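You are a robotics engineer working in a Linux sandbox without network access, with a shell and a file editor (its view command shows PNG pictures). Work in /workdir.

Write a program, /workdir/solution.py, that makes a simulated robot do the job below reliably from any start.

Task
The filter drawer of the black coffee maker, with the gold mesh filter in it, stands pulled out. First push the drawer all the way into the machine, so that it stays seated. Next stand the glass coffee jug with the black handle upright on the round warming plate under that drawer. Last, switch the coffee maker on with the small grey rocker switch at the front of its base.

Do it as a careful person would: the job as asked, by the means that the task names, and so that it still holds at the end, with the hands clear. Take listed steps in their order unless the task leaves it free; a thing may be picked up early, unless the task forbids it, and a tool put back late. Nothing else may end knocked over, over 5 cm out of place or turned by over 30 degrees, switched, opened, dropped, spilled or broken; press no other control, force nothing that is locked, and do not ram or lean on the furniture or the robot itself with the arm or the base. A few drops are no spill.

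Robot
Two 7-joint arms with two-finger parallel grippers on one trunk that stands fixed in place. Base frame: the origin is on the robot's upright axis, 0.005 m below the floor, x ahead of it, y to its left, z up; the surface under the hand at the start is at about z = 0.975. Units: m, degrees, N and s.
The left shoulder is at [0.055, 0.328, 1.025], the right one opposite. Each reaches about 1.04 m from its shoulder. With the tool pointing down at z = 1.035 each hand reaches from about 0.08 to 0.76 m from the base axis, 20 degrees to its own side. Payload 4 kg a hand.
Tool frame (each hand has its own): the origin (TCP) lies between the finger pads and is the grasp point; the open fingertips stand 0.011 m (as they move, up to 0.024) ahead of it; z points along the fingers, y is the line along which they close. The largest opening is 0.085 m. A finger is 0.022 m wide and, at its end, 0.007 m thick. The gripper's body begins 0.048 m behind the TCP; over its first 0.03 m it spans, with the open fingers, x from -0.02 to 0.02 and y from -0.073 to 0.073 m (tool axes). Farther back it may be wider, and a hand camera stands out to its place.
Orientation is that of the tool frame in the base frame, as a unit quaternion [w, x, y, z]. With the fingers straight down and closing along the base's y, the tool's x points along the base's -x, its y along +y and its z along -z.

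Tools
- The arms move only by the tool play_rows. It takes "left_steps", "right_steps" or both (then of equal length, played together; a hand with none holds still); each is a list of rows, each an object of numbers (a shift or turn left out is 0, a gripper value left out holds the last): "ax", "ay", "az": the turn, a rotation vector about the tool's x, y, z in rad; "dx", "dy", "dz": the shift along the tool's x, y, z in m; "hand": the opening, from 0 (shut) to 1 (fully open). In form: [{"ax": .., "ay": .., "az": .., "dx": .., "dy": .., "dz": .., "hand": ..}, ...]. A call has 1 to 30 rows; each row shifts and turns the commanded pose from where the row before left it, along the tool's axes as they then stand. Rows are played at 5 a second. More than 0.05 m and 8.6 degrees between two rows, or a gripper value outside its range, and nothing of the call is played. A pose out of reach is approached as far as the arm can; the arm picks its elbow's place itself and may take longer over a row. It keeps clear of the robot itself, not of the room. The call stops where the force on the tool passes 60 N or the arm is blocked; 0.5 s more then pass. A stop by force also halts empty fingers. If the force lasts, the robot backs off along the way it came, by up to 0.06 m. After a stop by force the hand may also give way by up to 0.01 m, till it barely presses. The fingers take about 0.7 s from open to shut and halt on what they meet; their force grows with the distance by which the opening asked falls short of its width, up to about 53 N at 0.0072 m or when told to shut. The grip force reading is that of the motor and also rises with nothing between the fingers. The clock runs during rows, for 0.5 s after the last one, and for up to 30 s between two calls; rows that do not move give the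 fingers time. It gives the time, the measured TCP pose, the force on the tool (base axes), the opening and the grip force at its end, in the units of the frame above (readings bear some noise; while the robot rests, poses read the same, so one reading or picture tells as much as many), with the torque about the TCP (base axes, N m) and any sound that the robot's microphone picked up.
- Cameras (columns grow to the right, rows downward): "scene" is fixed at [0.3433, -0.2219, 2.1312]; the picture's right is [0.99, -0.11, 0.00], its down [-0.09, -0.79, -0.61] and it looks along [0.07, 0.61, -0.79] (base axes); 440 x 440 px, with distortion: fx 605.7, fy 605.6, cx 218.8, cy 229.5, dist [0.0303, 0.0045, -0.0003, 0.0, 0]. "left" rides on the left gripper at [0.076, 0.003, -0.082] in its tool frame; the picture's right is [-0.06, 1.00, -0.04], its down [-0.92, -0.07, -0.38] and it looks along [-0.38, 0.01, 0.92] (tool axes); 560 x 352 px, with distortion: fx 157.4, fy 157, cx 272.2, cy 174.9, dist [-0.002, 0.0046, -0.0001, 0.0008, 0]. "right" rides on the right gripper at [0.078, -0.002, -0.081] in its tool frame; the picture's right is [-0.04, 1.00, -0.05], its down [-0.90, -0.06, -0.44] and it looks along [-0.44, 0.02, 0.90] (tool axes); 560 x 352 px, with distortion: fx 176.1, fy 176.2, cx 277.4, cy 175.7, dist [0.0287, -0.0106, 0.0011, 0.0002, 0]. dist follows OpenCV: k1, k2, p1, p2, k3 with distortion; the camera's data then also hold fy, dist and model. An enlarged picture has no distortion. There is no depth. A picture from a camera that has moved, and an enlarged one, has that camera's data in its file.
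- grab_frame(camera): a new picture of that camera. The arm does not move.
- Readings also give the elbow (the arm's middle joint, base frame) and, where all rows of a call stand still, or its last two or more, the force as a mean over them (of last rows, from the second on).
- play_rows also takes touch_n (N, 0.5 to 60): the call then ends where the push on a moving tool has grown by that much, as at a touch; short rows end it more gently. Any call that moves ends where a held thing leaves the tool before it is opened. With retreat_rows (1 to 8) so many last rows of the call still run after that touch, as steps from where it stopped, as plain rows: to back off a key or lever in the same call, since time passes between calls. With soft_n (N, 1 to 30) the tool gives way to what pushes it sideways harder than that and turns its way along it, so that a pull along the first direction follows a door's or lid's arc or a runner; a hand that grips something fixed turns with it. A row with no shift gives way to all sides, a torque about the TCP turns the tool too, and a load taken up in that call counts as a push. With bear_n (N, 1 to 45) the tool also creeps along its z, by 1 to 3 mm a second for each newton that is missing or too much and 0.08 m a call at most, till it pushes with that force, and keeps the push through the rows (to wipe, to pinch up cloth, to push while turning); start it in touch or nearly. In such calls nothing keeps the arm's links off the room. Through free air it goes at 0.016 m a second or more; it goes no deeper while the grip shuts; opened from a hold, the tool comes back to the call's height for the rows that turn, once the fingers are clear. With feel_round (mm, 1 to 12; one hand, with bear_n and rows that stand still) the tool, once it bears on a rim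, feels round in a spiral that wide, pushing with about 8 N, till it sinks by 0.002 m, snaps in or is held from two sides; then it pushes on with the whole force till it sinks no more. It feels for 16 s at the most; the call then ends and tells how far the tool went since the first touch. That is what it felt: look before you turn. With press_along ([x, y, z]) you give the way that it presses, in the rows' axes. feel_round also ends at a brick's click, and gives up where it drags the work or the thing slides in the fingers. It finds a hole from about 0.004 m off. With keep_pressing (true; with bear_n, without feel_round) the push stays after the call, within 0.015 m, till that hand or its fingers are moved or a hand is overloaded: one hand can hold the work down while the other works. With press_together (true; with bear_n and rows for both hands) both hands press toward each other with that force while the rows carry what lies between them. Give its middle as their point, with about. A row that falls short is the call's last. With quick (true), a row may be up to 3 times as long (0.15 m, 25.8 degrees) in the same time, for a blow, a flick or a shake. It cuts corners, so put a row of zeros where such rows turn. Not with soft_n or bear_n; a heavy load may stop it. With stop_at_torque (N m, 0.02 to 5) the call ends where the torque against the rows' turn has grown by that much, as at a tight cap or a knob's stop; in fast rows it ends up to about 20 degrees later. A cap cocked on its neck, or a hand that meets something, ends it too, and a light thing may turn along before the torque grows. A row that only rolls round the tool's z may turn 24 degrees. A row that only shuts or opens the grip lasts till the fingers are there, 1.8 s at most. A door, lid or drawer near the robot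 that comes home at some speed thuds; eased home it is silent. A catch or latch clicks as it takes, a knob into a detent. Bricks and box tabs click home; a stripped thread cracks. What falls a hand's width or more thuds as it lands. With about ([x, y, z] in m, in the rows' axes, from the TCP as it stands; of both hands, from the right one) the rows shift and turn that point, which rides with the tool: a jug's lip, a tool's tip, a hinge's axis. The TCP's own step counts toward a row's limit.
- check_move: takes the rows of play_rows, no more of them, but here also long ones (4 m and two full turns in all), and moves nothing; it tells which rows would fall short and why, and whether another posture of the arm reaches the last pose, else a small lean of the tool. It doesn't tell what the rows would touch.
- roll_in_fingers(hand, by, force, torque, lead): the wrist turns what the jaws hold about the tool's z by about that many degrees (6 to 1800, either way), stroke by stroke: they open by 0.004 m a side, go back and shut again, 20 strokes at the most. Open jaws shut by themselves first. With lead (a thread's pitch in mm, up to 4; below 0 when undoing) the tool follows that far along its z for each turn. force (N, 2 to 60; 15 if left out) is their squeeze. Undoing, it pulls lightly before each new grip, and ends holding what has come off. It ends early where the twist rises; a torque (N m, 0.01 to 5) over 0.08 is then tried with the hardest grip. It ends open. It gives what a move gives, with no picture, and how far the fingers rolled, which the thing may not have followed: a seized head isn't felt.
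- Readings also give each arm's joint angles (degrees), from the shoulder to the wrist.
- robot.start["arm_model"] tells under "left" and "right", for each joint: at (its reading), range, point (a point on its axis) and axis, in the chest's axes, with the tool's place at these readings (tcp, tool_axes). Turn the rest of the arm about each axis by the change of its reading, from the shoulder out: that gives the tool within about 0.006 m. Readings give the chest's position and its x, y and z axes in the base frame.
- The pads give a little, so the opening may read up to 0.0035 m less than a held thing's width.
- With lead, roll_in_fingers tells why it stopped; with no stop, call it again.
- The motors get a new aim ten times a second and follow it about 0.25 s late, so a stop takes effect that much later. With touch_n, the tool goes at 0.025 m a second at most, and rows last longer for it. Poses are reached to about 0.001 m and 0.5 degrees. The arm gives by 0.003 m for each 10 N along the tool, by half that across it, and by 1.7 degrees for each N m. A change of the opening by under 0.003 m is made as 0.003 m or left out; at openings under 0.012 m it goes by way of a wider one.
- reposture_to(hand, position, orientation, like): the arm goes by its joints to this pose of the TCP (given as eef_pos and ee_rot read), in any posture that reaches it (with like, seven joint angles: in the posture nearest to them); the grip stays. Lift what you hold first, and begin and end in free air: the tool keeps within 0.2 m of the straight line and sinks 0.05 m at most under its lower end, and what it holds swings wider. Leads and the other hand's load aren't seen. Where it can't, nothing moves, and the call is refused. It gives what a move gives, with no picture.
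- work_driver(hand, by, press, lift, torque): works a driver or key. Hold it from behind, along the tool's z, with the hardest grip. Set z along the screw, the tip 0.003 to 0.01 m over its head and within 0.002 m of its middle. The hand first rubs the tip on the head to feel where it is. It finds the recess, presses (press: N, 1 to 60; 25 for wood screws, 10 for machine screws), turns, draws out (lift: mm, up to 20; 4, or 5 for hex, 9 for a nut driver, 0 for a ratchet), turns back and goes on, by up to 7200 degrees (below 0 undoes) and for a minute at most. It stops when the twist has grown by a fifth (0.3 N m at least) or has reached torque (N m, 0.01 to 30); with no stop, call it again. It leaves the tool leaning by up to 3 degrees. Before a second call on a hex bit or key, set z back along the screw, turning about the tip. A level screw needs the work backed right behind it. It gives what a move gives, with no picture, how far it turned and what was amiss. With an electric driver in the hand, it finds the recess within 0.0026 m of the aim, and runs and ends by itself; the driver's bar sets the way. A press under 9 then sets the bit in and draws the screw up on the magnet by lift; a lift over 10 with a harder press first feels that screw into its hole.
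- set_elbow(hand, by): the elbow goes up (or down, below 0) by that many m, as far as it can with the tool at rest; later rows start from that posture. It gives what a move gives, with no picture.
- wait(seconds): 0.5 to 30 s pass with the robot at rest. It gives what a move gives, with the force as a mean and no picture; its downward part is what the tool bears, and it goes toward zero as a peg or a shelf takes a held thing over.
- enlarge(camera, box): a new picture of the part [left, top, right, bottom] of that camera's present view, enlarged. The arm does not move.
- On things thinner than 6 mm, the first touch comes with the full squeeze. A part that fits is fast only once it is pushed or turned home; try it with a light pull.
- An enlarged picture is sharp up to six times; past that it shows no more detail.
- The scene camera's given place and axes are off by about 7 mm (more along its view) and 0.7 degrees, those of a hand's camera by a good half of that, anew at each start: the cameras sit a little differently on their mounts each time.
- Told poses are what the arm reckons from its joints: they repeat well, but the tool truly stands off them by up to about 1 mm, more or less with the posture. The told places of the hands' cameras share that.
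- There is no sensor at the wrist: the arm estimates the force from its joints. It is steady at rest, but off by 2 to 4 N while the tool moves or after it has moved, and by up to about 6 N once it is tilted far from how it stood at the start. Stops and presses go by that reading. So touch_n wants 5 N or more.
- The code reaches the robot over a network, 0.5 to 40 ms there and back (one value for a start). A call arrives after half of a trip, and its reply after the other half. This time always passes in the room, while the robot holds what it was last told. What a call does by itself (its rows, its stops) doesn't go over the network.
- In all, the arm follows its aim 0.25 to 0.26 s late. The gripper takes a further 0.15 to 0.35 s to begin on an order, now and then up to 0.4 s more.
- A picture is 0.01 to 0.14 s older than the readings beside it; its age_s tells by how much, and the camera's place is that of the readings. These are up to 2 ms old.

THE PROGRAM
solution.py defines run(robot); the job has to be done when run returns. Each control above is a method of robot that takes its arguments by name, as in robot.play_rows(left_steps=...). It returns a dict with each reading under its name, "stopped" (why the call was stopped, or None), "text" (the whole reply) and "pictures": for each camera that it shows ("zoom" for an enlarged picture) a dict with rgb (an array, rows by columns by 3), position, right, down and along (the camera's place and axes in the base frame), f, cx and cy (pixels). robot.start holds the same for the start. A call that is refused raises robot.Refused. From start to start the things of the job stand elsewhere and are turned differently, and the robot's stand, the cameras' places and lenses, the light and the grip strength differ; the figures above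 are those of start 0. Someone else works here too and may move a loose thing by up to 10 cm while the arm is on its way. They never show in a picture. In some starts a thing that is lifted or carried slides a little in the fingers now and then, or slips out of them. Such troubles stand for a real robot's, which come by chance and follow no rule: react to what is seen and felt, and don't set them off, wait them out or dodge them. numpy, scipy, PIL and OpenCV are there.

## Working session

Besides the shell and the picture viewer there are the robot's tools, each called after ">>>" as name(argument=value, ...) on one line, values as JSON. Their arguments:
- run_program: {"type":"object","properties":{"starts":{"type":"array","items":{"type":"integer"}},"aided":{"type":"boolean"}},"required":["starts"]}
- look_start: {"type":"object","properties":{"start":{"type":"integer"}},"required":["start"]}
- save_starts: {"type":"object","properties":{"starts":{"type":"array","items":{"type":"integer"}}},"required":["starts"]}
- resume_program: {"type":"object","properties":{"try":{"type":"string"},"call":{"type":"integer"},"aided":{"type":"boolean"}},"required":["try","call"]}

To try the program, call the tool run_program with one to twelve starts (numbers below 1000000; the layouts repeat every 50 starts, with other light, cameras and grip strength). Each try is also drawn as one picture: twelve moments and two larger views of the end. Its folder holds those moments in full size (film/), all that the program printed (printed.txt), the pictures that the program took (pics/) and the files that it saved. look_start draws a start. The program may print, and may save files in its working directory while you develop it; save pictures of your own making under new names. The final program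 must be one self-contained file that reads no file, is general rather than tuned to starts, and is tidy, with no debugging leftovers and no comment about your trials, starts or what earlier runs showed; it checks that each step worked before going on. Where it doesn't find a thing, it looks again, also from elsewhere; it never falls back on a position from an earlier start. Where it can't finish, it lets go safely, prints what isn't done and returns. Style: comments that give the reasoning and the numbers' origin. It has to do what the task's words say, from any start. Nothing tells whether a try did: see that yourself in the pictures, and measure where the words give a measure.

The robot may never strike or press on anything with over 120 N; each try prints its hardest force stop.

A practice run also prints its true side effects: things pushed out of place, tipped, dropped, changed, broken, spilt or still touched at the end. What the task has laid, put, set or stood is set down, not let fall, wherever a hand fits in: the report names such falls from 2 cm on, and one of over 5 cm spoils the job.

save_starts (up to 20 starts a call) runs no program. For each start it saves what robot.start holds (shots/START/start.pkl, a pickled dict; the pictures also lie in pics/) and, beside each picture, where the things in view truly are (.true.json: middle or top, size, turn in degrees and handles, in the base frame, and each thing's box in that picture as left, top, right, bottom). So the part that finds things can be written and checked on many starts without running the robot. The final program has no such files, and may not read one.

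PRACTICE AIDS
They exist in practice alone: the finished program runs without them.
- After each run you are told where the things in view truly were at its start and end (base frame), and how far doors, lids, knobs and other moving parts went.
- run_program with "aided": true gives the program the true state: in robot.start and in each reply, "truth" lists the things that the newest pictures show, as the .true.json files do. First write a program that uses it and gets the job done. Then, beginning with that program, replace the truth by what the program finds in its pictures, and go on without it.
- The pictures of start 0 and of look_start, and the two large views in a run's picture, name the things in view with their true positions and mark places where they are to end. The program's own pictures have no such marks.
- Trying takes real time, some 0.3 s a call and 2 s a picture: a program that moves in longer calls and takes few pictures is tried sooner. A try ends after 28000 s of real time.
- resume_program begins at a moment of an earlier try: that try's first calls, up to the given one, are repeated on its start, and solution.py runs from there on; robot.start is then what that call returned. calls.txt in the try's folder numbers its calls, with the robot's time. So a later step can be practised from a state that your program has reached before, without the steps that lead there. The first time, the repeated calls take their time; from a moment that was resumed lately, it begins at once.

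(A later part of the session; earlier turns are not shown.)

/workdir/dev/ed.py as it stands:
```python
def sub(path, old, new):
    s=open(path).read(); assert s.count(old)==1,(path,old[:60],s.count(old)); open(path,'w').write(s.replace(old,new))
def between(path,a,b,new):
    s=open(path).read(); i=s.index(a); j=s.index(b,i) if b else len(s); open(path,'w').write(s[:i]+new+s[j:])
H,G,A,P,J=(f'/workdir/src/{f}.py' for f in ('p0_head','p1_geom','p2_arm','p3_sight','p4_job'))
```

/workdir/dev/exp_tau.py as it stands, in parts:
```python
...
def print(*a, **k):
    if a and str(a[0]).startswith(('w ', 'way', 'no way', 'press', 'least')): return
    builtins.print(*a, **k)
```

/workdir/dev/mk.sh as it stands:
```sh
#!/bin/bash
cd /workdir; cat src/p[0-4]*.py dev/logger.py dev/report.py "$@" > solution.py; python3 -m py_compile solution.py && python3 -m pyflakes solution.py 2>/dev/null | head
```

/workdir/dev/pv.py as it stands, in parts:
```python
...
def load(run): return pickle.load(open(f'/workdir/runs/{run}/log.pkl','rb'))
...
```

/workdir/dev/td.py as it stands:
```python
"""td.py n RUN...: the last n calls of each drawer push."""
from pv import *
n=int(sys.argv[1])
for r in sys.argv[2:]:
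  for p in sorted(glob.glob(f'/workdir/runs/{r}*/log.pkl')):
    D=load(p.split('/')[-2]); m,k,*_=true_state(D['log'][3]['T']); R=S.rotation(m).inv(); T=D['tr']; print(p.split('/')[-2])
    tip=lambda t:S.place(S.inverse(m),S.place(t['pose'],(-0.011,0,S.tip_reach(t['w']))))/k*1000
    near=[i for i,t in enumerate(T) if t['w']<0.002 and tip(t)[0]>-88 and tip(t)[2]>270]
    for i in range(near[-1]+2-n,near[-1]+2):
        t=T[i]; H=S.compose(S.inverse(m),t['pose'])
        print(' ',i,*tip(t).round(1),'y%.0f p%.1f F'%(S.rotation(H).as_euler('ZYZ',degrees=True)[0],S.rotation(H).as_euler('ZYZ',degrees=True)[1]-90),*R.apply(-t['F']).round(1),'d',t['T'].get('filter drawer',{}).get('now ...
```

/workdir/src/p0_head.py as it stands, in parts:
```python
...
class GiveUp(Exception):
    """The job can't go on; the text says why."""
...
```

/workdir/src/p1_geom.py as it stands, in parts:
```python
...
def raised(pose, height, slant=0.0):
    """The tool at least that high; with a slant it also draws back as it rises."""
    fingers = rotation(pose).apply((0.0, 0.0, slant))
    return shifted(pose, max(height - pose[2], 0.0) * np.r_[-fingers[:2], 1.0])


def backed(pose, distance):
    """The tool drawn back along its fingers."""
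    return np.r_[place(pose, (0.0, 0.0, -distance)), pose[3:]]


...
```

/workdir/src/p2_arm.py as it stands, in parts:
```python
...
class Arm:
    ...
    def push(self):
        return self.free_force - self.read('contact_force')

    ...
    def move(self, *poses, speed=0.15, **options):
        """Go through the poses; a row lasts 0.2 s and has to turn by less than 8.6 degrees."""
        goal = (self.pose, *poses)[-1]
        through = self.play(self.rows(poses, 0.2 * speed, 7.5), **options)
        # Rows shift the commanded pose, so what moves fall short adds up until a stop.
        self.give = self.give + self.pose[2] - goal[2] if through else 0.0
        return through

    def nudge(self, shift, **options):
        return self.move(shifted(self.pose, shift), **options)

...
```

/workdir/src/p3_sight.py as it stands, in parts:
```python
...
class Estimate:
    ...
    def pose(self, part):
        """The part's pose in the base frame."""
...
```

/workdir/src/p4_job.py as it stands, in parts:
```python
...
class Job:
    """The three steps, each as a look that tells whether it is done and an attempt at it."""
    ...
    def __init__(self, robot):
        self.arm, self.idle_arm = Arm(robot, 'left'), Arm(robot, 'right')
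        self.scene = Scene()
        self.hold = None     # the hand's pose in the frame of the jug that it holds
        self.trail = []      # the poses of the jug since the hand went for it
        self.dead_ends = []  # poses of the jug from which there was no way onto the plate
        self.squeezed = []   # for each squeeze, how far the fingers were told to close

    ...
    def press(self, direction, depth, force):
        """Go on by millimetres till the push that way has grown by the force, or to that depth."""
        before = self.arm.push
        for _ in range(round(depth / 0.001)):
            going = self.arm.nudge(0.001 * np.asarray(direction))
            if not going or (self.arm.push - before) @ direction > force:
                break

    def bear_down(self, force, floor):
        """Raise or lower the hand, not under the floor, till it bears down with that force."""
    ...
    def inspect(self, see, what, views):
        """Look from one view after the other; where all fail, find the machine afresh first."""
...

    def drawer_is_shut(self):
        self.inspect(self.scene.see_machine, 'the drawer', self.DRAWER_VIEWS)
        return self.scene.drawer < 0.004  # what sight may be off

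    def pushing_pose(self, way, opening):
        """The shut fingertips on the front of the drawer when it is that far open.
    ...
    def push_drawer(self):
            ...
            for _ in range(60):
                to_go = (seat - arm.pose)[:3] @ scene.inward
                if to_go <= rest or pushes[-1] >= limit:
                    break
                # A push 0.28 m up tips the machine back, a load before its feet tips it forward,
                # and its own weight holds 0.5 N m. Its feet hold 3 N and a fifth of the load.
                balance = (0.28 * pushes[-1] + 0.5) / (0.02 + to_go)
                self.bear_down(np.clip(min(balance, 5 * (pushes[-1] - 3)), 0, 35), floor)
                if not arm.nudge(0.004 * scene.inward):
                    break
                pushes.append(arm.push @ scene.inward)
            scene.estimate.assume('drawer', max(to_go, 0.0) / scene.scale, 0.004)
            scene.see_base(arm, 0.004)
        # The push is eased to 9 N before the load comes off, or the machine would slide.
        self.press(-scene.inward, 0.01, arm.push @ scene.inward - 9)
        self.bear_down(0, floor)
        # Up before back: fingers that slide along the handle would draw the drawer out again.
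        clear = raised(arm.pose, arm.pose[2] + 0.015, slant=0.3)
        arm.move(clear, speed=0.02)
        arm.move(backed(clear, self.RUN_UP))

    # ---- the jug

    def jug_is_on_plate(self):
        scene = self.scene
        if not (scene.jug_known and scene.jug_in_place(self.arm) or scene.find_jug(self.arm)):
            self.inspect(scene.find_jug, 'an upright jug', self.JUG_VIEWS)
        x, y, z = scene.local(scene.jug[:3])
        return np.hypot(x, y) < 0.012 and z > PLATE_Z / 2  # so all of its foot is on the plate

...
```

>>> run_program(starts=[57,58,59,60,61,62,63,64], aided=true)

```text
start 57: the program ran to its end; ended at 226 s after 189 calls; force stops 0; side effects: none; picture: runs/044_start57/film.png
truly, at the start (base frame, m): filter drawer middle [0.657, 0.434, 1.082], slid to 0.1069 (shut 0.0, open 0.117); coffee carafe middle [0.516, 0.439, 0.922], turned -32.0 degrees; warming plate top [0.786, 0.424, 0.893], turned -94.0 degrees; coffee maker switch middle [0.702, 0.431, 0.874], turned to -12.0 degrees (shut -12.0, open 12.0); glass turntable plate middle [0.562, -0.045, 0.918], turned -94.0 degrees; glass turntable plate middle [0.562, -0.041, 0.909], turned -94.0 degrees; floral pot lid middle [0.564, 0.17, 0.95], turned -95.0 degrees; baking sheet middle [0.569, 0.046, 0.892], turned -93.0 degrees; baking sheet middle [0.569, 0.047, 0.88], turned -94.0 degrees; baking sheet middle [0.569, 0.052, 0.87], turned -96.0 degrees; drying mat middle [0.591, 0.027, 0.858], turned -94.0 degrees; mesh coffee filter middle [0.677, 0.433, 1.095], turned -94.0 degrees
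truly, at the end (base frame, m): filter drawer middle [0.765, 0.427, 1.082], slid to 0.0 (shut 0.0, open 0.117); coffee carafe middle [0.77, 0.417, 0.959], turned -65.0 degrees; warming plate top [0.788, 0.425, 0.893], turned -95.0 degrees; coffee maker switch middle [0.704, 0.433, 0.875], turned to 12.0 degrees (shut -12.0, open 12.0); floral pot lid middle [0.564, 0.17, 0.95], turned -95.0 degrees; mesh coffee filter middle [0.785, 0.426, 1.095], turned -95.0 degrees; glass turntable plate middle [0.562, -0.045, 0.918], turned -94.0 degrees; glass turntable plate middle [0.562, -0.041, 0.909], turned -94.0 degrees; water tank middle [0.78, 0.316, 0.982], turned -95.0 degrees; baking sheet middle [0.569, 0.046, 0.892], turned -93.0 degrees; baking sheet middle [0.569, 0.047, 0.88], turned -94.0 degrees; baking sheet middle [0.569, 0.052, 0.87], turned -96.0 degrees; coffee maker middle [0.815, 0.389, 1.015], turned -95.0 degrees; drying mat middle [0.591, 0.027, 0.858], turned -94.0 degrees; little wooden sign middle [0.81, 0.177, 0.945], turned -94.0 degrees
truly, parts that move: filter drawer slides from 0 (shut) to 117 (open) mm: 106.9 at the start, -0 to 106.9 on the way, 0 at the end; coffee maker switch turns from -12 (shut) to 12 (open) degrees: -12 at the start, -12 to 12 on the way, 12 at the end; towel drawer slides from 0 (shut) to 357 (open) mm: 0 at the start, 0 to 0 on the way, 0 at the end
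M85 121/120; M86 121/120; M85 -2/-0; - 
 turn -32 12mm p90 c3.1; swing 
 place 210 12mm p39 c3.1; R84 -11/-12; 
 sq c0.1 w25 16 149 -90; R85 14/12; M83 -1/0;

start 58: the program ran to its end; ended at 266 s after 222 calls; force stops 0; side effects: none; picture: runs/044_start58/film.png
truly, at the start (base frame, m): filter drawer middle [0.56, 0.442, 1.245], slid to 0.1246 (shut 0.0, open 0.134); coffee carafe middle [0.487, 0.41, 1.062], turned -116.0 degrees; coffee maker switch middle [0.614, 0.443, 1.008], turned to -12.0 degrees (shut -12.0, open 12.0); floral pot lid middle [0.487, 0.135, 1.095], turned -89.0 degrees; mesh coffee filter middle [0.583, 0.443, 1.26], turned -89.0 degrees; glass turntable plate middle [0.507, -0.11, 1.059], turned -89.0 degrees; glass turntable plate middle [0.506, -0.106, 1.048], turned -89.0 degrees; stemless wine glass middle [0.689, -0.283, 1.05], turned -89.0 degrees; plastic bowl lid middle [0.701, -0.402, 1.13], turned 91.0 degrees; water tank middle [0.715, 0.32, 1.132], turned -89.0 degrees; dish rack middle [0.681, -0.521, 1.066], turned -89.0 degrees; baking sheet middle [0.505, -0.007, 1.029], turned -88.0 degrees; round storage lid middle [0.648, -0.582, 1.08], turned -90.0 degrees; drying mat middle [0.53, -0.027, 0.99], turned -89.0 degrees; baking sheet middle [0.505, -0.003, 1.016], turned -89.0 degrees; baking sheet middle [0.505, 0.001, 1.004], turned -91.0 degrees
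truly, at the end (base frame, m): filter drawer middle [0.685, 0.444, 1.245], slid to 0.0 (shut 0.0, open 0.134); coffee carafe middle [0.69, 0.444, 1.105], turned -90.0 degrees; coffee maker switch middle [0.615, 0.444, 1.009], turned to 12.0 degrees (shut -12.0, open 12.0); glass turntable plate middle [0.507, -0.11, 1.059], turned -89.0 degrees; glass turntable plate middle [0.506, -0.106, 1.048], turned -89.0 degrees; floral pot lid middle [0.487, 0.135, 1.095], turned -89.0 degrees; stemless wine glass middle [0.689, -0.283, 1.05], turned -89.0 degrees; plastic bowl lid middle [0.701, -0.402, 1.13], turned 91.0 degrees; dish rack middle [0.681, -0.521, 1.066], turned -89.0 degrees; baking sheet middle [0.505, -0.007, 1.029], turned -88.0 degrees; round storage lid middle [0.648, -0.582, 1.08], turned -90.0 degrees; drying mat middle [0.53, -0.027, 0.99], turned -89.0 degrees; baking sheet middle [0.505, -0.003, 1.016], turned -89.0 degrees; water tank middle [0.714, 0.32, 1.132], turned -89.0 degrees; baking sheet middle [0.505, 0.001, 1.004], turned -91.0 degrees; wooden drain board middle [0.687, -0.519, 0.992], turned -89.0 degrees
truly, parts that move: filter drawer slides from 0 (shut) to 134 (open) mm: 124.6 at the start, -0 to 124.6 on the way, 0 at the end; coffee maker switch turns from -12 (shut) to 12 (open) degrees: -12 at the start, -12 to 12 on the way, 12 at the end
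M74 6,2,-2,-0.0,k7 124/124; M76 123/123; B!63; M80 0/0; - 
 turn 42 14mm p90 c1.6; 
 place 180 14mm p39 c1.3; 
 place 180 14mm p39 c1.1; R84 -11/-12; 
 sq c0.5 w44 16 131 -50; R85 7/6; 
 sq c0.5 w44 16 131 -50; R85 12/12; M83 0/0;

start 59: the program ran to its end; ended at 242 s after 196 calls; force stops 0; side effects: none; picture: runs/044_start59/film.png
truly, at the start (base frame, m): filter drawer middle [0.542, 0.501, 1.217], slid to 0.1193 (shut 0.0, open 0.131); coffee carafe middle [0.347, 0.483, 1.038], turned 9.0 degrees; warming plate top [0.687, 0.511, 1.006], turned -86.0 degrees; coffee maker switch middle [0.592, 0.504, 0.985], turned to -12.0 degrees (shut -12.0, open 12.0); floral pot lid middle [0.483, 0.196, 1.07], turned -86.0 degrees; mesh coffee filter middle [0.564, 0.502, 1.232], turned -86.0 degrees; dishwasher latch middle [0.335, -0.283, 0.846], slid to 0.0 (shut 0.0, open 0.058); water tank middle [0.697, 0.389, 1.106], turned -86.0 degrees; baking sheet middle [0.509, 0.058, 1.006], turned -85.0 degrees; baking sheet middle [0.508, 0.062, 0.993], turned -86.0 degrees; baking sheet middle [0.508, 0.066, 0.981], turned -88.0 degrees; glass turntable plate middle [0.515, -0.043, 1.035], turned -86.0 degrees; glass turntable plate middle [0.515, -0.039, 1.025], turned -86.0 degrees; plastic bowl lid middle [0.721, -0.317, 1.104], turned 94.0 degrees; round storage lid middle [0.678, -0.508, 1.056], turned -86.0 degrees; dish rack middle [0.708, -0.435, 1.042], turned -86.0 degrees
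truly, at the end (base frame, m): filter drawer middle [0.662, 0.511, 1.217], slid to 0.0024 (shut 0.0, open 0.131); coffee carafe middle [0.669, 0.5, 1.08], turned -57.0 degrees; coffee maker switch middle [0.596, 0.508, 0.986], turned to 12.0 degrees (shut -12.0, open 12.0); dishwasher latch middle [0.335, -0.283, 0.846], slid to 0.0 (shut 0.0, open 0.058); floral pot lid middle [0.483, 0.196, 1.07], turned -86.0 degrees; glass turntable plate middle [0.515, -0.043, 1.035], turned -86.0 degrees; glass turntable plate middle [0.515, -0.039, 1.025], turned -86.0 degrees; plastic bowl lid middle [0.721, -0.317, 1.104], turned 94.0 degrees; round storage lid middle [0.678, -0.508, 1.056], turned -86.0 degrees; dish rack middle [0.708, -0.435, 1.042], turned -86.0 degrees; stemless wine glass middle [0.703, -0.195, 1.026], turned -86.0 degrees; water tank middle [0.698, 0.391, 1.106], turned -87.0 degrees; wooden drain board middle [0.713, -0.432, 0.97], turned -86.0 degrees; dishwasher program dial middle [0.317, -0.505, 0.774], turned to 0.0 degrees (shut 0.0, open 180.0); coffee maker middle [0.726, 0.476, 1.143], turned -87.0 degrees; baking sheet middle [0.509, 0.058, 1.006], turned -85.0 degrees
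truly, parts that move: filter drawer slides from 0 (shut) to 131 (open) mm: 119.3 at the start, -0 to 119.3 on the way, 2.4 at the end; coffee maker switch turns from -12 (shut) to 12 (open) degrees: -12 at the start, -12 to 12 on the way, 12 at the end; dishwasher latch slides from 0 (shut) to 58 (open) mm: 0 at the start, 0 to 0 on the way, 0 at the end; dishwasher program dial turns from 0 (shut) to 180 (open) degrees: 0 at the start, 0 to 0 on the way, 0 at the end; towel drawer slides from 0 (shut) to 398 (open) mm: 0 at the start, 0 to 0 on the way, 0 at the end
M82 120/120; M90 119/120; M91 2/2; - 
 turn -66 14mm p90 c2.1; 
 place 210 14mm p30 c2.6; Beginning anew: the jug has slid so far that the hand would meet the drawer

 place 210 14mm p30 c1.7; R83 -11/-12; 
 sq c0.0 w25 24 143 -70; R88 13/12; M89 2/2;

start 60: the program ran to its end; ended at 224 s after 185 calls; force stops 0; side effects: none; picture: runs/044_start60/film.png
truly, at the start (base frame, m): filter drawer middle [0.568, 0.418, 1.088], slid to 0.1025 (shut 0.0, open 0.117); coffee carafe middle [0.54, 0.417, 0.928], turned -12.0 degrees; warming plate top [0.693, 0.421, 0.899], turned -89.0 degrees; mesh coffee filter middle [0.588, 0.418, 1.102], turned -89.0 degrees; floral pot lid middle [0.5, 0.147, 0.956], turned -88.0 degrees; glass turntable plate middle [0.52, -0.067, 0.925], turned -89.0 degrees; glass turntable plate middle [0.52, -0.063, 0.915], turned -89.0 degrees; baking sheet middle [0.518, 0.023, 0.898], turned -87.0 degrees; mug middle [0.703, 0.133, 1.287], turned -159.0 degrees; baking sheet middle [0.518, 0.027, 0.887], turned -89.0 degrees; baking sheet middle [0.517, 0.03, 0.876], turned -91.0 degrees; drying mat middle [0.54, 0.006, 0.864], turned -89.0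 degrees; water tank middle [0.698, 0.312, 0.989], turned -89.0 degrees
truly, at the end (base frame, m): filter drawer middle [0.676, 0.421, 1.088], slid to 0.0 (shut 0.0, open 0.117); coffee carafe middle [0.68, 0.412, 0.965], turned -67.0 degrees; coffee maker switch middle [0.614, 0.421, 0.881], turned to 12.0 degrees (shut -12.0, open 12.0); floral pot lid middle [0.5, 0.147, 0.956], turned -88.0 degrees; mesh coffee filter middle [0.696, 0.421, 1.102], turned -90.0 degrees; glass turntable plate middle [0.52, -0.067, 0.925], turned -89.0 degrees; glass turntable plate middle [0.52, -0.063, 0.915], turned -89.0 degrees; baking sheet middle [0.518, 0.023, 0.898], turned -87.0 degrees; mug middle [0.703, 0.133, 1.287], turned -159.0 degrees; baking sheet middle [0.518, 0.027, 0.887], turned -89.0 degrees; water tank middle [0.7, 0.312, 0.989], turned -90.0 degrees; baking sheet middle [0.517, 0.03, 0.876], turned -91.0 degrees; drying mat middle [0.54, 0.006, 0.864], turned -89.0 degrees; coffee maker middle [0.729, 0.387, 1.021], turned -90.0 degrees; little wooden sign middle [0.743, 0.177, 0.956], turned -89.0 degrees
truly, parts that move: filter drawer slides from 0 (shut) to 117 (open) mm: 102.5 at the start, -0 to 102.5 on the way, 0 at the end; cup cupboard left door turns from 0 (shut) to 86 (open) degrees: 0 at the start, 0 to 0 on the way, 0 at the end; towel drawer slides from 0 (shut) to 357 (open) mm: 0 at the start, 0 to 0 on the way, 0 at the end; coffee maker switch turns from -12 (shut) to 12 (open) degrees: -12 at the start, -12 to 12 on the way, 12 at the end
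swing M82 5,-4,2,1.2,k-3 117/115; M77 5,-2,1,-0.5,k-3 119/115; B!64 5,-2,1,-0.5,k-3; B!59 5,-1,1,0.0,k-3; B73; M76 0/0; - 
 turn -46 6mm p90 c7.1; swing 
 place 203 12mm p45 c3.2; R81 -11/-12; 
 sq c0.2 w25 24 149 -90; B76; R83 12/12; M88 -1/0;

start 61: the program ran to its end; ended at 310 s after 246 calls; force stops 0; side effects: none; picture: runs/044_start61/film.png
truly, at the start (base frame, m): filter drawer middle [0.622, 0.453, 1.225], slid to 0.1213 (shut 0.0, open 0.132); coffee carafe middle [0.577, 0.393, 1.046], turned 97.0 degrees; coffee maker switch middle [0.674, 0.452, 0.992], turned to -12.0 degrees (shut -12.0, open 12.0); plastic bowl lid middle [0.726, -0.382, 1.112], turned 88.0 degrees; stemless wine glass middle [0.722, -0.264, 1.034], turned -92.0 degrees; floral pot lid middle [0.536, 0.155, 1.077], turned -92.0 degrees; glass turntable plate middle [0.545, -0.087, 1.042], turned -92.0 degrees; dish rack middle [0.701, -0.498, 1.05], turned -92.0 degrees; glass turntable plate middle [0.545, -0.083, 1.031], turned -92.0 degrees; round storage lid middle [0.665, -0.568, 1.064], turned -92.0 degrees; wooden drain board middle [0.707, -0.496, 0.977], turned -92.0 degrees; mesh coffee filter middle [0.644, 0.453, 1.24], turned -92.0 degrees; dishwasher latch middle [0.343, -0.311, 0.853], slid to 0.0 (shut 0.0, open 0.058); lid middle [0.825, -0.253, 1.074], turned -104.0 degrees; tub lid middle [0.768, -0.552, 1.072], turned -92.0 degrees; empty jam jar middle [0.825, -0.253, 1.026], turned -104.0 degrees
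truly, at the end (base frame, m): filter drawer middle [0.744, 0.451, 1.225], slid to 0.0 (shut 0.0, open 0.132); coffee carafe middle [0.747, 0.443, 1.088], turned -69.0 degrees; coffee maker switch middle [0.675, 0.453, 0.993], turned to 12.0 degrees (shut -12.0, open 12.0); plastic bowl lid middle [0.726, -0.382, 1.112], turned 88.0 degrees; stemless wine glass middle [0.722, -0.264, 1.034], turned -92.0 degrees; glass turntable plate middle [0.545, -0.087, 1.042], turned -92.0 degrees; dish rack middle [0.701, -0.498, 1.05], turned -92.0 degrees; glass turntable plate middle [0.545, -0.083, 1.031], turned -92.0 degrees; round storage lid middle [0.665, -0.568, 1.064], turned -92.0 degrees; wooden drain board middle [0.707, -0.496, 0.977], turned -92.0 degrees; dishwasher latch middle [0.343, -0.311, 0.853], slid to 0.0 (shut 0.0, open 0.058); floral pot lid middle [0.536, 0.155, 1.077], turned -92.0 degrees; lid middle [0.825, -0.253, 1.074], turned -104.0 degrees; tub lid middle [0.768, -0.552, 1.072], turned -92.0 degrees; empty jam jar middle [0.825, -0.253, 1.026], turned -104.0 degrees; drying mat middle [0.572, -0.007, 0.974], turned -92.0 degrees
truly, parts that move: filter drawer slides from 0 (shut) to 132 (open) mm: 121.3 at the start, -0 to 121.3 on the way, 0 at the end; coffee maker switch turns from -12 (shut) to 12 (open) degrees: -12 at the start, -12 to 12 on the way, 12 at the end; dishwasher latch slides from 0 (shut) to 58 (open) mm: 0 at the start, 0 to 0 on the way, 0 at the end
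M78 122/122; M82 122/122; M84 -1/0; FJ!65 679,-7; - - 
 turn -109 14mm p70 c4.7; - 
 turn -109 14mm p70 c3.8; - 
 turn -49 14mm p90 c1.8; J93 7,-1; Beginning anew: the fingers missed the jug
J!100 48,-3; FJ!63 48,-3; - 
 turn -52 14mm p90 c4.0; 
 place 203 14mm p39 c2.7; R78 -9/-12; 
 sq c0.2 w24 16 143 -80; R84 12/12; M87 -1/0;

start 62: the program ran to its end; ended at 236 s after 204 calls; force stops 0; side effects: none; picture: runs/044_start62/film.png
truly, at the start (base frame, m): filter drawer middle [0.571, 0.401, 1.082], slid to 0.0991 (shut 0.0, open 0.117); coffee carafe middle [0.391, 0.394, 0.923], turned 24.0 degrees; warming plate top [0.693, 0.4, 0.894], turned -90.0 degrees; coffee maker switch middle [0.608, 0.401, 0.875], turned to -12.0 degrees (shut -12.0, open 12.0); mesh coffee filter middle [0.591, 0.401, 1.096], turned -90.0 degrees; glass turntable plate middle [0.503, -0.083, 0.921], turned -90.0 degrees; floral pot lid middle [0.49, 0.132, 0.952], turned -90.0 degrees; glass turntable plate middle [0.503, -0.079, 0.911], turned -90.0 degrees; baking sheet middle [0.504, 0.007, 0.894], turned -89.0 degrees; baking sheet middle [0.504, 0.011, 0.883], turned -90.0 degrees; baking sheet middle [0.504, 0.015, 0.872], turned -92.0 degrees; drying mat middle [0.527, -0.009, 0.859], turned -90.0 degrees; water tank middle [0.694, 0.292, 0.983], turned -90.0 degrees; coffee maker middle [0.723, 0.366, 1.016], turned -90.0 degrees
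truly, at the end (base frame, m): filter drawer middle [0.67, 0.401, 1.082], slid to 0.0 (shut 0.0, open 0.117); coffee carafe middle [0.674, 0.393, 0.96], turned -68.0 degrees; warming plate top [0.693, 0.401, 0.894], turned -91.0 degrees; coffee maker switch middle [0.609, 0.402, 0.876], turned to 11.2 degrees (shut -12.0, open 12.0); floral pot lid middle [0.49, 0.132, 0.952], turned -90.0 degrees; glass turntable plate middle [0.503, -0.083, 0.921], turned -90.0 degrees; glass turntable plate middle [0.503, -0.079, 0.911], turned -90.0 degrees; mesh coffee filter middle [0.691, 0.401, 1.096], turned -91.0 degrees; baking sheet middle [0.504, 0.007, 0.894], turned -89.0 degrees; baking sheet middle [0.504, 0.011, 0.883], turned -90.0 degrees; baking sheet middle [0.504, 0.015, 0.872], turned -92.0 degrees; water tank middle [0.694, 0.292, 0.983], turned -91.0 degrees; drying mat middle [0.527, -0.009, 0.859], turned -90.0 degrees; coffee maker middle [0.723, 0.366, 1.016], turned -91.0 degrees; little wooden sign middle [0.734, 0.156, 0.95], turned -90.0 degrees
truly, parts that move: filter drawer slides from 0 (shut) to 117 (open) mm: 99.1 at the start, -0 to 99.1 on the way, 0 at the end; coffee maker switch turns from -12 (shut) to 12 (open) degrees: -12 at the start, -12 to 11.2 on the way, 11.2 at the end; cup cupboard left door turns from 0 (shut) to 86 (open) degrees: 0 at the start, 0 to 0 on the way, 0 at the end; towel drawer slides from 0 (shut) to 356 (open) mm: 0 at the start, 0 to 0 on the way, 0 at the end
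swing M87 112/112; M86 111/112; M88 -0/0; - 
 turn -85 12mm p90 c2.1; 
 turn -85 12mm p90 c1.8; 
 place 203 12mm p45 c3.7; swing R82 -11/-12; 
 sq c0.2 w25 24 149 -90; R83 12/11; M83 -0/0;

start 63: the program ran to its end; ended at 276 s after 208 calls; force stops 0; side effects: none; picture: runs/044_start63/film.png
truly, at the start (base frame, m): filter drawer middle [0.621, 0.448, 1.241], slid to 0.1286 (shut 0.0, open 0.134); coffee carafe middle [0.533, 0.459, 1.058], turned 103.0 degrees; coffee maker switch middle [0.679, 0.446, 1.004], turned to -12.0 degrees (shut -12.0, open 12.0); floral pot lid middle [0.536, 0.141, 1.094], turned -92.0 degrees; dishwasher latch middle [0.338, -0.329, 0.862], slid to 0.0 (shut 0.0, open 0.059); glass turntable plate middle [0.544, -0.104, 1.058], turned -92.0 degrees; glass turntable plate middle [0.544, -0.1, 1.047], turned -92.0 degrees; mesh coffee filter middle [0.644, 0.448, 1.257], turned -92.0 degrees; plastic bowl lid middle [0.727, -0.402, 1.126], turned 88.0 degrees; dishwasher stop button middle [0.313, -0.244, 0.784], slid to -0.0 (shut 0.0, open 0.003); dishwasher hot wash button middle [0.314, -0.208, 0.784], slid to -0.0 (shut 0.0, open 0.003); dish rack middle [0.702, -0.521, 1.062], turned -92.0 degrees; dishwasher heated dry button middle [0.315, -0.171, 0.784], slid to -0.0 (shut 0.0, open 0.003); round storage lid middle [0.664, -0.592, 1.077], turned -92.0 degrees; baking sheet middle [0.548, -0.001, 1.027], turned -90.0 degrees; baking sheet middle [0.546, 0.009, 1.001], turned -94.0 degrees
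truly, at the end (base frame, m): filter drawer middle [0.752, 0.446, 1.241], slid to 0.0 (shut 0.0, open 0.134); coffee carafe middle [0.756, 0.435, 1.101], turned -62.0 degrees; coffee maker switch middle [0.681, 0.45, 1.005], turned to 12.0 degrees (shut -12.0, open 12.0); dishwasher latch middle [0.338, -0.329, 0.862], slid to 0.0 (shut 0.0, open 0.059); glass turntable plate middle [0.544, -0.104, 1.058], turned -92.0 degrees; glass turntable plate middle [0.544, -0.1, 1.047], turned -92.0 degrees; floral pot lid middle [0.536, 0.141, 1.094], turned -92.0 degrees; plastic bowl lid middle [0.727, -0.402, 1.126], turned 88.0 degrees; dishwasher stop button middle [0.313, -0.244, 0.784], slid to -0.0 (shut 0.0, open 0.003); dishwasher hot wash button middle [0.314, -0.208, 0.784], slid to -0.0 (shut 0.0, open 0.003); water tank middle [0.774, 0.321, 1.128], turned -93.0 degrees; dish rack middle [0.702, -0.521, 1.062], turned -92.0 degrees; dishwasher heated dry button middle [0.315, -0.171, 0.784], slid to -0.0 (shut 0.0, open 0.003); round storage lid middle [0.664, -0.592, 1.077], turned -92.0 degrees; baking sheet middle [0.548, -0.001, 1.027], turned -90.0 degrees; stemless wine glass middle [0.756, -0.283, 1.046], turned -61.0 degrees
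truly, parts that move: filter drawer slides from 0 (shut) to 134 (open) mm: 128.6 at the start, -0 to 128.6 on the way, 0 at the end; coffee maker switch turns from -12 (shut) to 12 (open) degrees: -12 at the start, -12 to 12 on the way, 12 at the end; dishwasher latch slides from 0 (shut) to 59 (open) mm: 0 at the start, 0 to 0 on the way, 0 at the end; dishwasher stop button slides from 0 (shut) to 3 (open) mm: -0 at the start, -0 to -0 on the way, -0 at the end; dishwasher hot wash button slides from 0 (shut) to 3 (open) mm: -0 at the start, -0 to -0 on the way, -0 at the end; dishwasher heated dry button slides from 0 (shut) to 3 (open) mm: -0 at the start, -0 to -0 on the way, -0 at the end; towel drawer slides from 0 (shut) to 407 (open) mm: 0 at the start, 0 to 0 on the way, 0 at the end
M81 125/127; M86 125/127; B73; M88 -0/0; - 
 turn 179 7mm p90 c7.2; swing 
 place 180 14mm p39 c2.5; swing 
 place 180 14mm p39 c1.1; J!100 78,1; Beginning anew: the jug has been moved
J!100 78,1; - 
 turn 15 14mm p90 c4.2; swing 
 place 210 14mm p45 c2.7; R84 -11/-12; 
 sq c0.1 w25 16 143 -80; R86 12/12; M88 -1/0;

start 64: the program ran to its end; ended at 285 s after 214 calls; force stops 0; side effects: none; picture: runs/044_start64/film.png
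truly, at the start (base frame, m): filter drawer middle [0.618, 0.382, 1.071], slid to 0.1028 (shut 0.0, open 0.117); coffee carafe middle [0.552, 0.408, 0.912], turned 105.0 degrees; warming plate top [0.743, 0.369, 0.884], turned -96.0 degrees; coffee maker switch middle [0.66, 0.377, 0.865], turned to -12.0 degrees (shut -12.0, open 12.0); floral pot lid middle [0.518, 0.123, 0.943], turned -96.0 degrees; glass turntable plate middle [0.511, -0.092, 0.91], turned -96.0 degrees; glass turntable plate middle [0.512, -0.088, 0.899], turned -96.0 degrees; baking sheet middle [0.52, -0.003, 0.882], turned -94.0 degrees; baking sheet middle [0.52, 0.0, 0.871], turned -96.0 degrees; baking sheet middle [0.521, 0.004, 0.86], turned -98.0 degrees; mesh coffee filter middle [0.638, 0.38, 1.084], turned -96.0 degrees; drying mat middle [0.541, -0.022, 0.849], turned -96.0 degrees
truly, at the end (base frame, m): filter drawer middle [0.722, 0.372, 1.071], slid to 0.0 (shut 0.0, open 0.117); coffee carafe middle [0.723, 0.363, 0.949], turned -72.0 degrees; warming plate top [0.744, 0.37, 0.884], turned -96.0 degrees; coffee maker switch middle [0.66, 0.378, 0.865], turned to 12.0 degrees (shut -12.0, open 12.0); floral pot lid middle [0.518, 0.123, 0.943], turned -96.0 degrees; glass turntable plate middle [0.511, -0.092, 0.91], turned -96.0 degrees; glass turntable plate middle [0.512, -0.088, 0.899], turned -96.0 degrees; baking sheet middle [0.52, -0.003, 0.882], turned -94.0 degrees; baking sheet middle [0.52, 0.0, 0.871], turned -96.0 degrees; water tank middle [0.735, 0.262, 0.972], turned -96.0 degrees; baking sheet middle [0.521, 0.004, 0.86], turned -98.0 degrees; drying mat middle [0.541, -0.022, 0.849], turned -96.0 degrees; coffee maker middle [0.771, 0.333, 1.005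], turned -96.0 degrees; little wooden sign middle [0.762, 0.123, 0.929], turned -96.0 degrees
truly, parts that move: filter drawer slides from 0 (shut) to 117 (open) mm: 102.8 at the start, -0 to 102.8 on the way, 0 at the end; coffee maker switch turns from -12 (shut) to 12 (open) degrees: -12 at the start, -12 to 12 on the way, 12 at the end; cup cupboard left door turns from 0 (shut) to 86 (open) degrees: 0 at the start, 0 to 0 on the way, 0 at the end; towel drawer slides from 0 (shut) to 355 (open) mm: 0 at the start, 0 to 0 on the way, 0 at the end
M86 113/117; M82 114/117; M82 -3/0; - - 
 turn 139 6mm p90 c6.4; swing Beginning anew: the fingers missed the jug
J!100 102,-3; - 
 turn -174 12mm p90 c3.4; 
 place 203 12mm p45 c2.6; R86 -10/-12; 
 sq c0.2 w25 24 149 -90; R89 10/9; 
 sq c0.2 w25 24 149 -90; B70; R88 14/12; M90 -2/0;
```

```bash
cd /workdir/dev && python3 td.py 30 044_start59
```

```text
044_start59
  23 -136.9 -14.2 296.7 y0 p37.7 F 0.1 1.3 -1.4 d 0.0539 
  24 -133.7 -14.3 296.3 y0 p37.8 F 1.5 1.1 0.0 d 0.0507 
  25 -129.2 -14.0 296.3 y-0 p37.7 F -0.8 2.2 1.7 d 0.0463 
  26 -125.1 -14.0 296.7 y-0 p37.7 F 0.0 2.1 1.5 d 0.0423 
  27 -120.7 -13.8 296.2 y-0 p37.8 F -2.9 2.4 -0.4 d 0.038 
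  28 -117.2 -14.6 296.4 y-0 p37.8 F -0.6 0.5 0.5 d 0.0343 
  29 -112.8 -14.6 296.2 y-0 p37.7 F 0.4 2.1 -0.9 d 0.03 
  30 -109.3 -14.4 296.3 y-0 p37.7 F 0.0 3.3 -1.9 d 0.0265 
  31 -104.4 -13.8 296.5 y-0 p37.7 F -0.6 1.6 0.8 d 0.0215 
  32 -100.3 -14.1 295.8 y0 p37.7 F -1.1 2.1 1.7 d 0.0178 
  33 -96.7 -14.1 295.6 y-0 p37.7 F -0.7 1.5 0.1 d 0.0141 
  34 -92.3 -13.9 295.8 y-0 p37.7 F -2.2 0.6 1.1 d 0.0097 
  35 -88.4 -14.3 295.9 y0 p37.7 F -0.7 1.8 1.3 d 0.006 
  36 -84.5 -14.5 294.8 y-0 p37.7 F -1.8 2.3 -0.2 d 0.0019 
  37 -82.1 -14.3 294.7 y-0 p37.9 F 5.7 2.2 -1.1 d -0.0 thud
  38 -81.8 -13.8 294.8 y0 p37.4 F 8.3 3.0 -7.0 d -0.0 
  39 -81.4 -12.8 293.8 y0 p37.1 F 9.4 2.0 -9.9 d -0.0 
  40 -81.4 -12.8 293.8 y0 p36.7 F 10.9 2.3 -18.6 d -0.0 
  41 -81.3 -12.8 293.8 y0 p36.4 F 12.7 2.6 -22.1 d -0.0 
  42 -79.3 -11.1 293.6 y1 p36.4 F 20.9 3.2 -24.4 d -0.0 
  43 -79.2 -11.1 293.5 y1 p36.4 F 19.1 2.9 -24.2 d -0.0 
  44 -79.2 -11.1 293.5 y1 p36.4 F 16.5 3.4 -23.9 d -0.0 
  45 -79.2 -11.1 293.5 y1 p36.3 F 12.7 3.3 -23.6 d -0.0 
  46 -79.2 -11.1 293.5 y1 p36.3 F 8.7 3.2 -23.2 d -0.0 
  47 -79.2 -11.1 293.5 y1 p36.2 F 3.8 1.4 -22.6 d -0.0 
  48 -79.2 -11.1 293.5 y0 p36.3 F -1.8 0.8 -13.6 d -0.0 
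  49 -79.3 -11.0 293.5 y1 p36.9 F -3.0 -0.3 -5.8 d 0.0 
  50 -79.9 -11.1 293.5 y1 p37.2 F -3.3 -1.8 -2.5 d 0.0005 
  51 -84.7 -15.0 305.4 y-0 p37.7 F -2.8 1.6 1.9 d 0.0024 
  52 -131.0 -11.0 345.8 y1 p37.5 F -3.9 2.8 0.8 d 0.0024 
```

```bash
cd /workdir/dev && python3 td.py 3 044 043_start5 043_start7 043_start27 | paste - - - - | cut -c1-230
```

```text
044_start57	  61 -80.5 -13.2 295.8 y1 p38.2 F 4.7 0.8 1.1 d -0.0 	  62 -82.0 -15.2 311.7 y0 p38.0 F -1.9 0.2 3.8 d -0.0 	  63 -137.6 -13.6 353.5 y0 p38.0 F -2.2 1.4 1.4 d -0.0 
044_start58	  72 -81.9 -10.6 292.4 y0 p38.2 F 1.6 -0.7 0.1 d -0.0 	  73 -84.4 -10.6 307.5 y0 p38.0 F -1.9 -1.2 0.5 d 0.0 	  74 -132.0 -11.0 344.3 y0 p37.9 F -0.9 1.0 0.0 d 0.0 
044_start59	  50 -79.9 -11.1 293.5 y1 p37.2 F -3.3 -1.8 -2.5 d 0.0005 	  51 -84.7 -15.0 305.4 y-0 p37.7 F -2.8 1.6 1.9 d 0.0024 	  52 -131.0 -11.0 345.8 y1 p37.5 F -3.9 2.8 0.8 d 0.0024 
044_start60	  50 -82.0 -13.9 295.2 y0 p44.9 F 5.4 0.1 -3.9 d -0.0 	  51 -82.7 -13.4 311.9 y-0 p44.8 F 0.3 -0.0 -0.8 d 0.0 	  52 -134.2 -14.6 360.0 y0 p44.8 F 0.8 0.4 -0.7 d 0.0 
044_start61	  66 -80.4 -12.8 291.4 y0 p38.3 F 8.6 -0.3 -2.4 d -0.0 	  67 -81.1 -14.5 303.9 y0 p38.6 F 3.3 0.7 -2.1 d -0.0 	  68 -131.2 -12.9 345.9 y1 p37.9 F -1.1 -1.9 -1.1 d 0.0 
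044_start62	  70 -81.5 -10.1 296.5 y1 p38.0 F 2.5 -2.4 -1.5 d -0.0 	  71 -84.5 -10.3 314.4 y1 p37.9 F 0.8 -2.0 -1.6 d 0.0 	  72 -139.3 -11.1 356.3 y1 p37.9 F -1.4 -1.9 -3.3 d 0.0 
044_start63	  49 -80.6 -9.4 292.5 y1 p37.7 F 12.2 -2.1 -3.2 d -0.0 	  50 -80.5 -11.3 304.0 y1 p38.0 F 4.8 -2.0 0.1 d -0.0 	  51 -129.6 -10.9 344.4 y1 p37.5 F 2.7 -1.2 -0.9 d 0.0 
044_start64	  45 -81.1 -9.2 295.8 y0 p44.8 F 3.4 -1.9 -0.2 d -0.0 	  46 -83.5 -10.3 312.3 y0 p44.9 F -2.0 -0.3 1.6 d 0.0 	  47 -133.3 -9.7 359.4 y0 p44.9 F 1.4 -1.6 1.3 d 0.0 
043_start55	  55 -81.2 -12.1 294.8 y-0 p37.9 F 5.7 3.5 -0.1 d -0.0 	  56 -83.6 -13.2 310.6 y-0 p37.9 F 1.9 4.9 1.5 d 0.0 	  57 -137.9 -12.7 350.8 y-0 p38.0 F 0.9 4.2 1.6 d 0.0 
043_start56	  55 -80.7 -9.2 295.5 y0 p44.7 F 0.2 -4.4 -2.8 d -0.0 	  56 -84.1 -10.2 309.5 y-0 p45.0 F -1.7 -0.8 0.2 d 0.0004 	  57 -132.7 -9.7 360.5 y-0 p44.7 F -0.9 -3.5 -0.3 d 0.0004 
043_start7	  63 -81.1 -10.3 295.9 y1 p37.5 F 3.7 -0.0 -2.9 d -0.0 	  64 -83.8 -11.2 309.2 y1 p37.7 F 1.2 -0.7 -0.5 d 0.0 	  65 -138.6 -10.2 353.3 y1 p37.7 F 0.7 -0.3 -1.3 d 0.0 
043_start27	  62 -80.0 -11.6 294.5 y1 p37.5 F 3.0 2.0 -2.4 d -0.0 	  63 -82.6 -10.5 308.6 y1 p37.7 F -1.8 1.2 -0.1 d 0.0 	  64 -136.7 -12.2 350.2 y1 p37.5 F -0.9 1.9 -0.2 d 0.0 
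```

```bash
cd /workdir && python3 - <<'EOF'
import sys,glob,pickle; sys.path.insert(0,'dev')
from ed import *
between(J,"        # The push is eased to 9 N","    # ---- the jug",'''        self.leave_drawer(floor)

    def leave_drawer(self, floor):
        """Take the fingers off the drawer so that it stays seated."""
        arm, inward = self.arm, self.scene.inward
        seated = arm.pose
        # The push is eased to 9 N before the load comes off, or the machine would slide.
        self.press(-inward, 0.01, arm.push @ inward - 9)
        self.bear_down(0, floor)
        # As they rise off its handle, the fingers may drag a light drawer along. So they
        # touch it home once more, with the millimetre to spare that the arm may fall short.
        arm.move(raised(arm.pose, arm.pose[2] + 0.015, slant=0.3), speed=0.02)
        arm.nudge(((seated - arm.pose)[:3] @ inward + 0.001) * inward, speed=0.01)
        arm.move(backed(arm.pose, self.RUN_UP), speed=0.08)

''')
sub(J,"if not arm.nudge(0.004 * scene.inward):","if not arm.nudge(0.004 * scene.inward, speed=0.01):")
sub(J,'''    def drawer_is_shut(self):
        self.inspect(self.scene.see_machine, 'the drawer', self.DRAWER_VIEWS)
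        return self.scene.drawer < 0.004  # what sight may be off
''','''    def drawer_is_shut(self):
        """Sight may be off by 4 mm, but seldom by 1.5: early on, that is worth a second push."""
        self.inspect(self.scene.see_machine, 'the drawer', self.DRAWER_VIEWS)
        return self.scene.drawer < (0.004 if self.pushed > 1 or self.squeezed else 0.0015)
''')
sub(J,"""        self.squeezed = []   # for""","""        self.pushed = 0      # how often the drawer has been pushed
        self.squeezed = []   # for""")
sub(J,"        self.leave_drawer(floor)\n","        self.pushed += 1\n        self.leave_drawer(floor)\n")
for p in sorted(glob.glob('runs/04[1-4]*/log.pkl')):
    D=pickle.load(open(p,'rb')); h=[(i,t['heard']) for i,t in enumerate(D['tr']) if t['heard']]
    if h: print(p[5:-8],h,end='; ')
EOF
cat > dev/x_again.py <<'EOF'

_shut = Job.drawer_is_shut
Job.drawer_is_shut = lambda self: _shut(self) and self.pushed > 1
def _stop(self): raise GiveUp('drawer practice only')
Job.jug_is_on_plate = _stop
EOF
dev/mk.sh dev/x_again.py; awk 'length>100' src/*.py
```

```text
041_start50 [(43, 'thud')]; 041_start51 [(46, 'thud')]; 041_start52 [(34, 'thud')]; 041_start53 [(35, 'thud')]; 041_start54 [(44, 'thud')]; 042_start237 [(41, 'thud')]; 042_start87 [(43, 'thud')]; 043_start137 [(61, 'thud')]; 043_start187 [(50, 'thud')]; 043_start27 [(45, 'thud')]; 043_start55 [(36, 'thud')]; 043_start56 [(34, 'thud')]; 044_start57 [(47, 'thud')]; 044_start58 [(55, 'thud')]; 044_start59 [(37, 'thud')]; 044_start60 [(39, 'thud')]; 044_start61 [(51, 'thud')]; 044_start62 [(63, 'thud')]; 044_start63 [(38, 'thud')]; 044_start64 [(33, 'thud')]; 
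```

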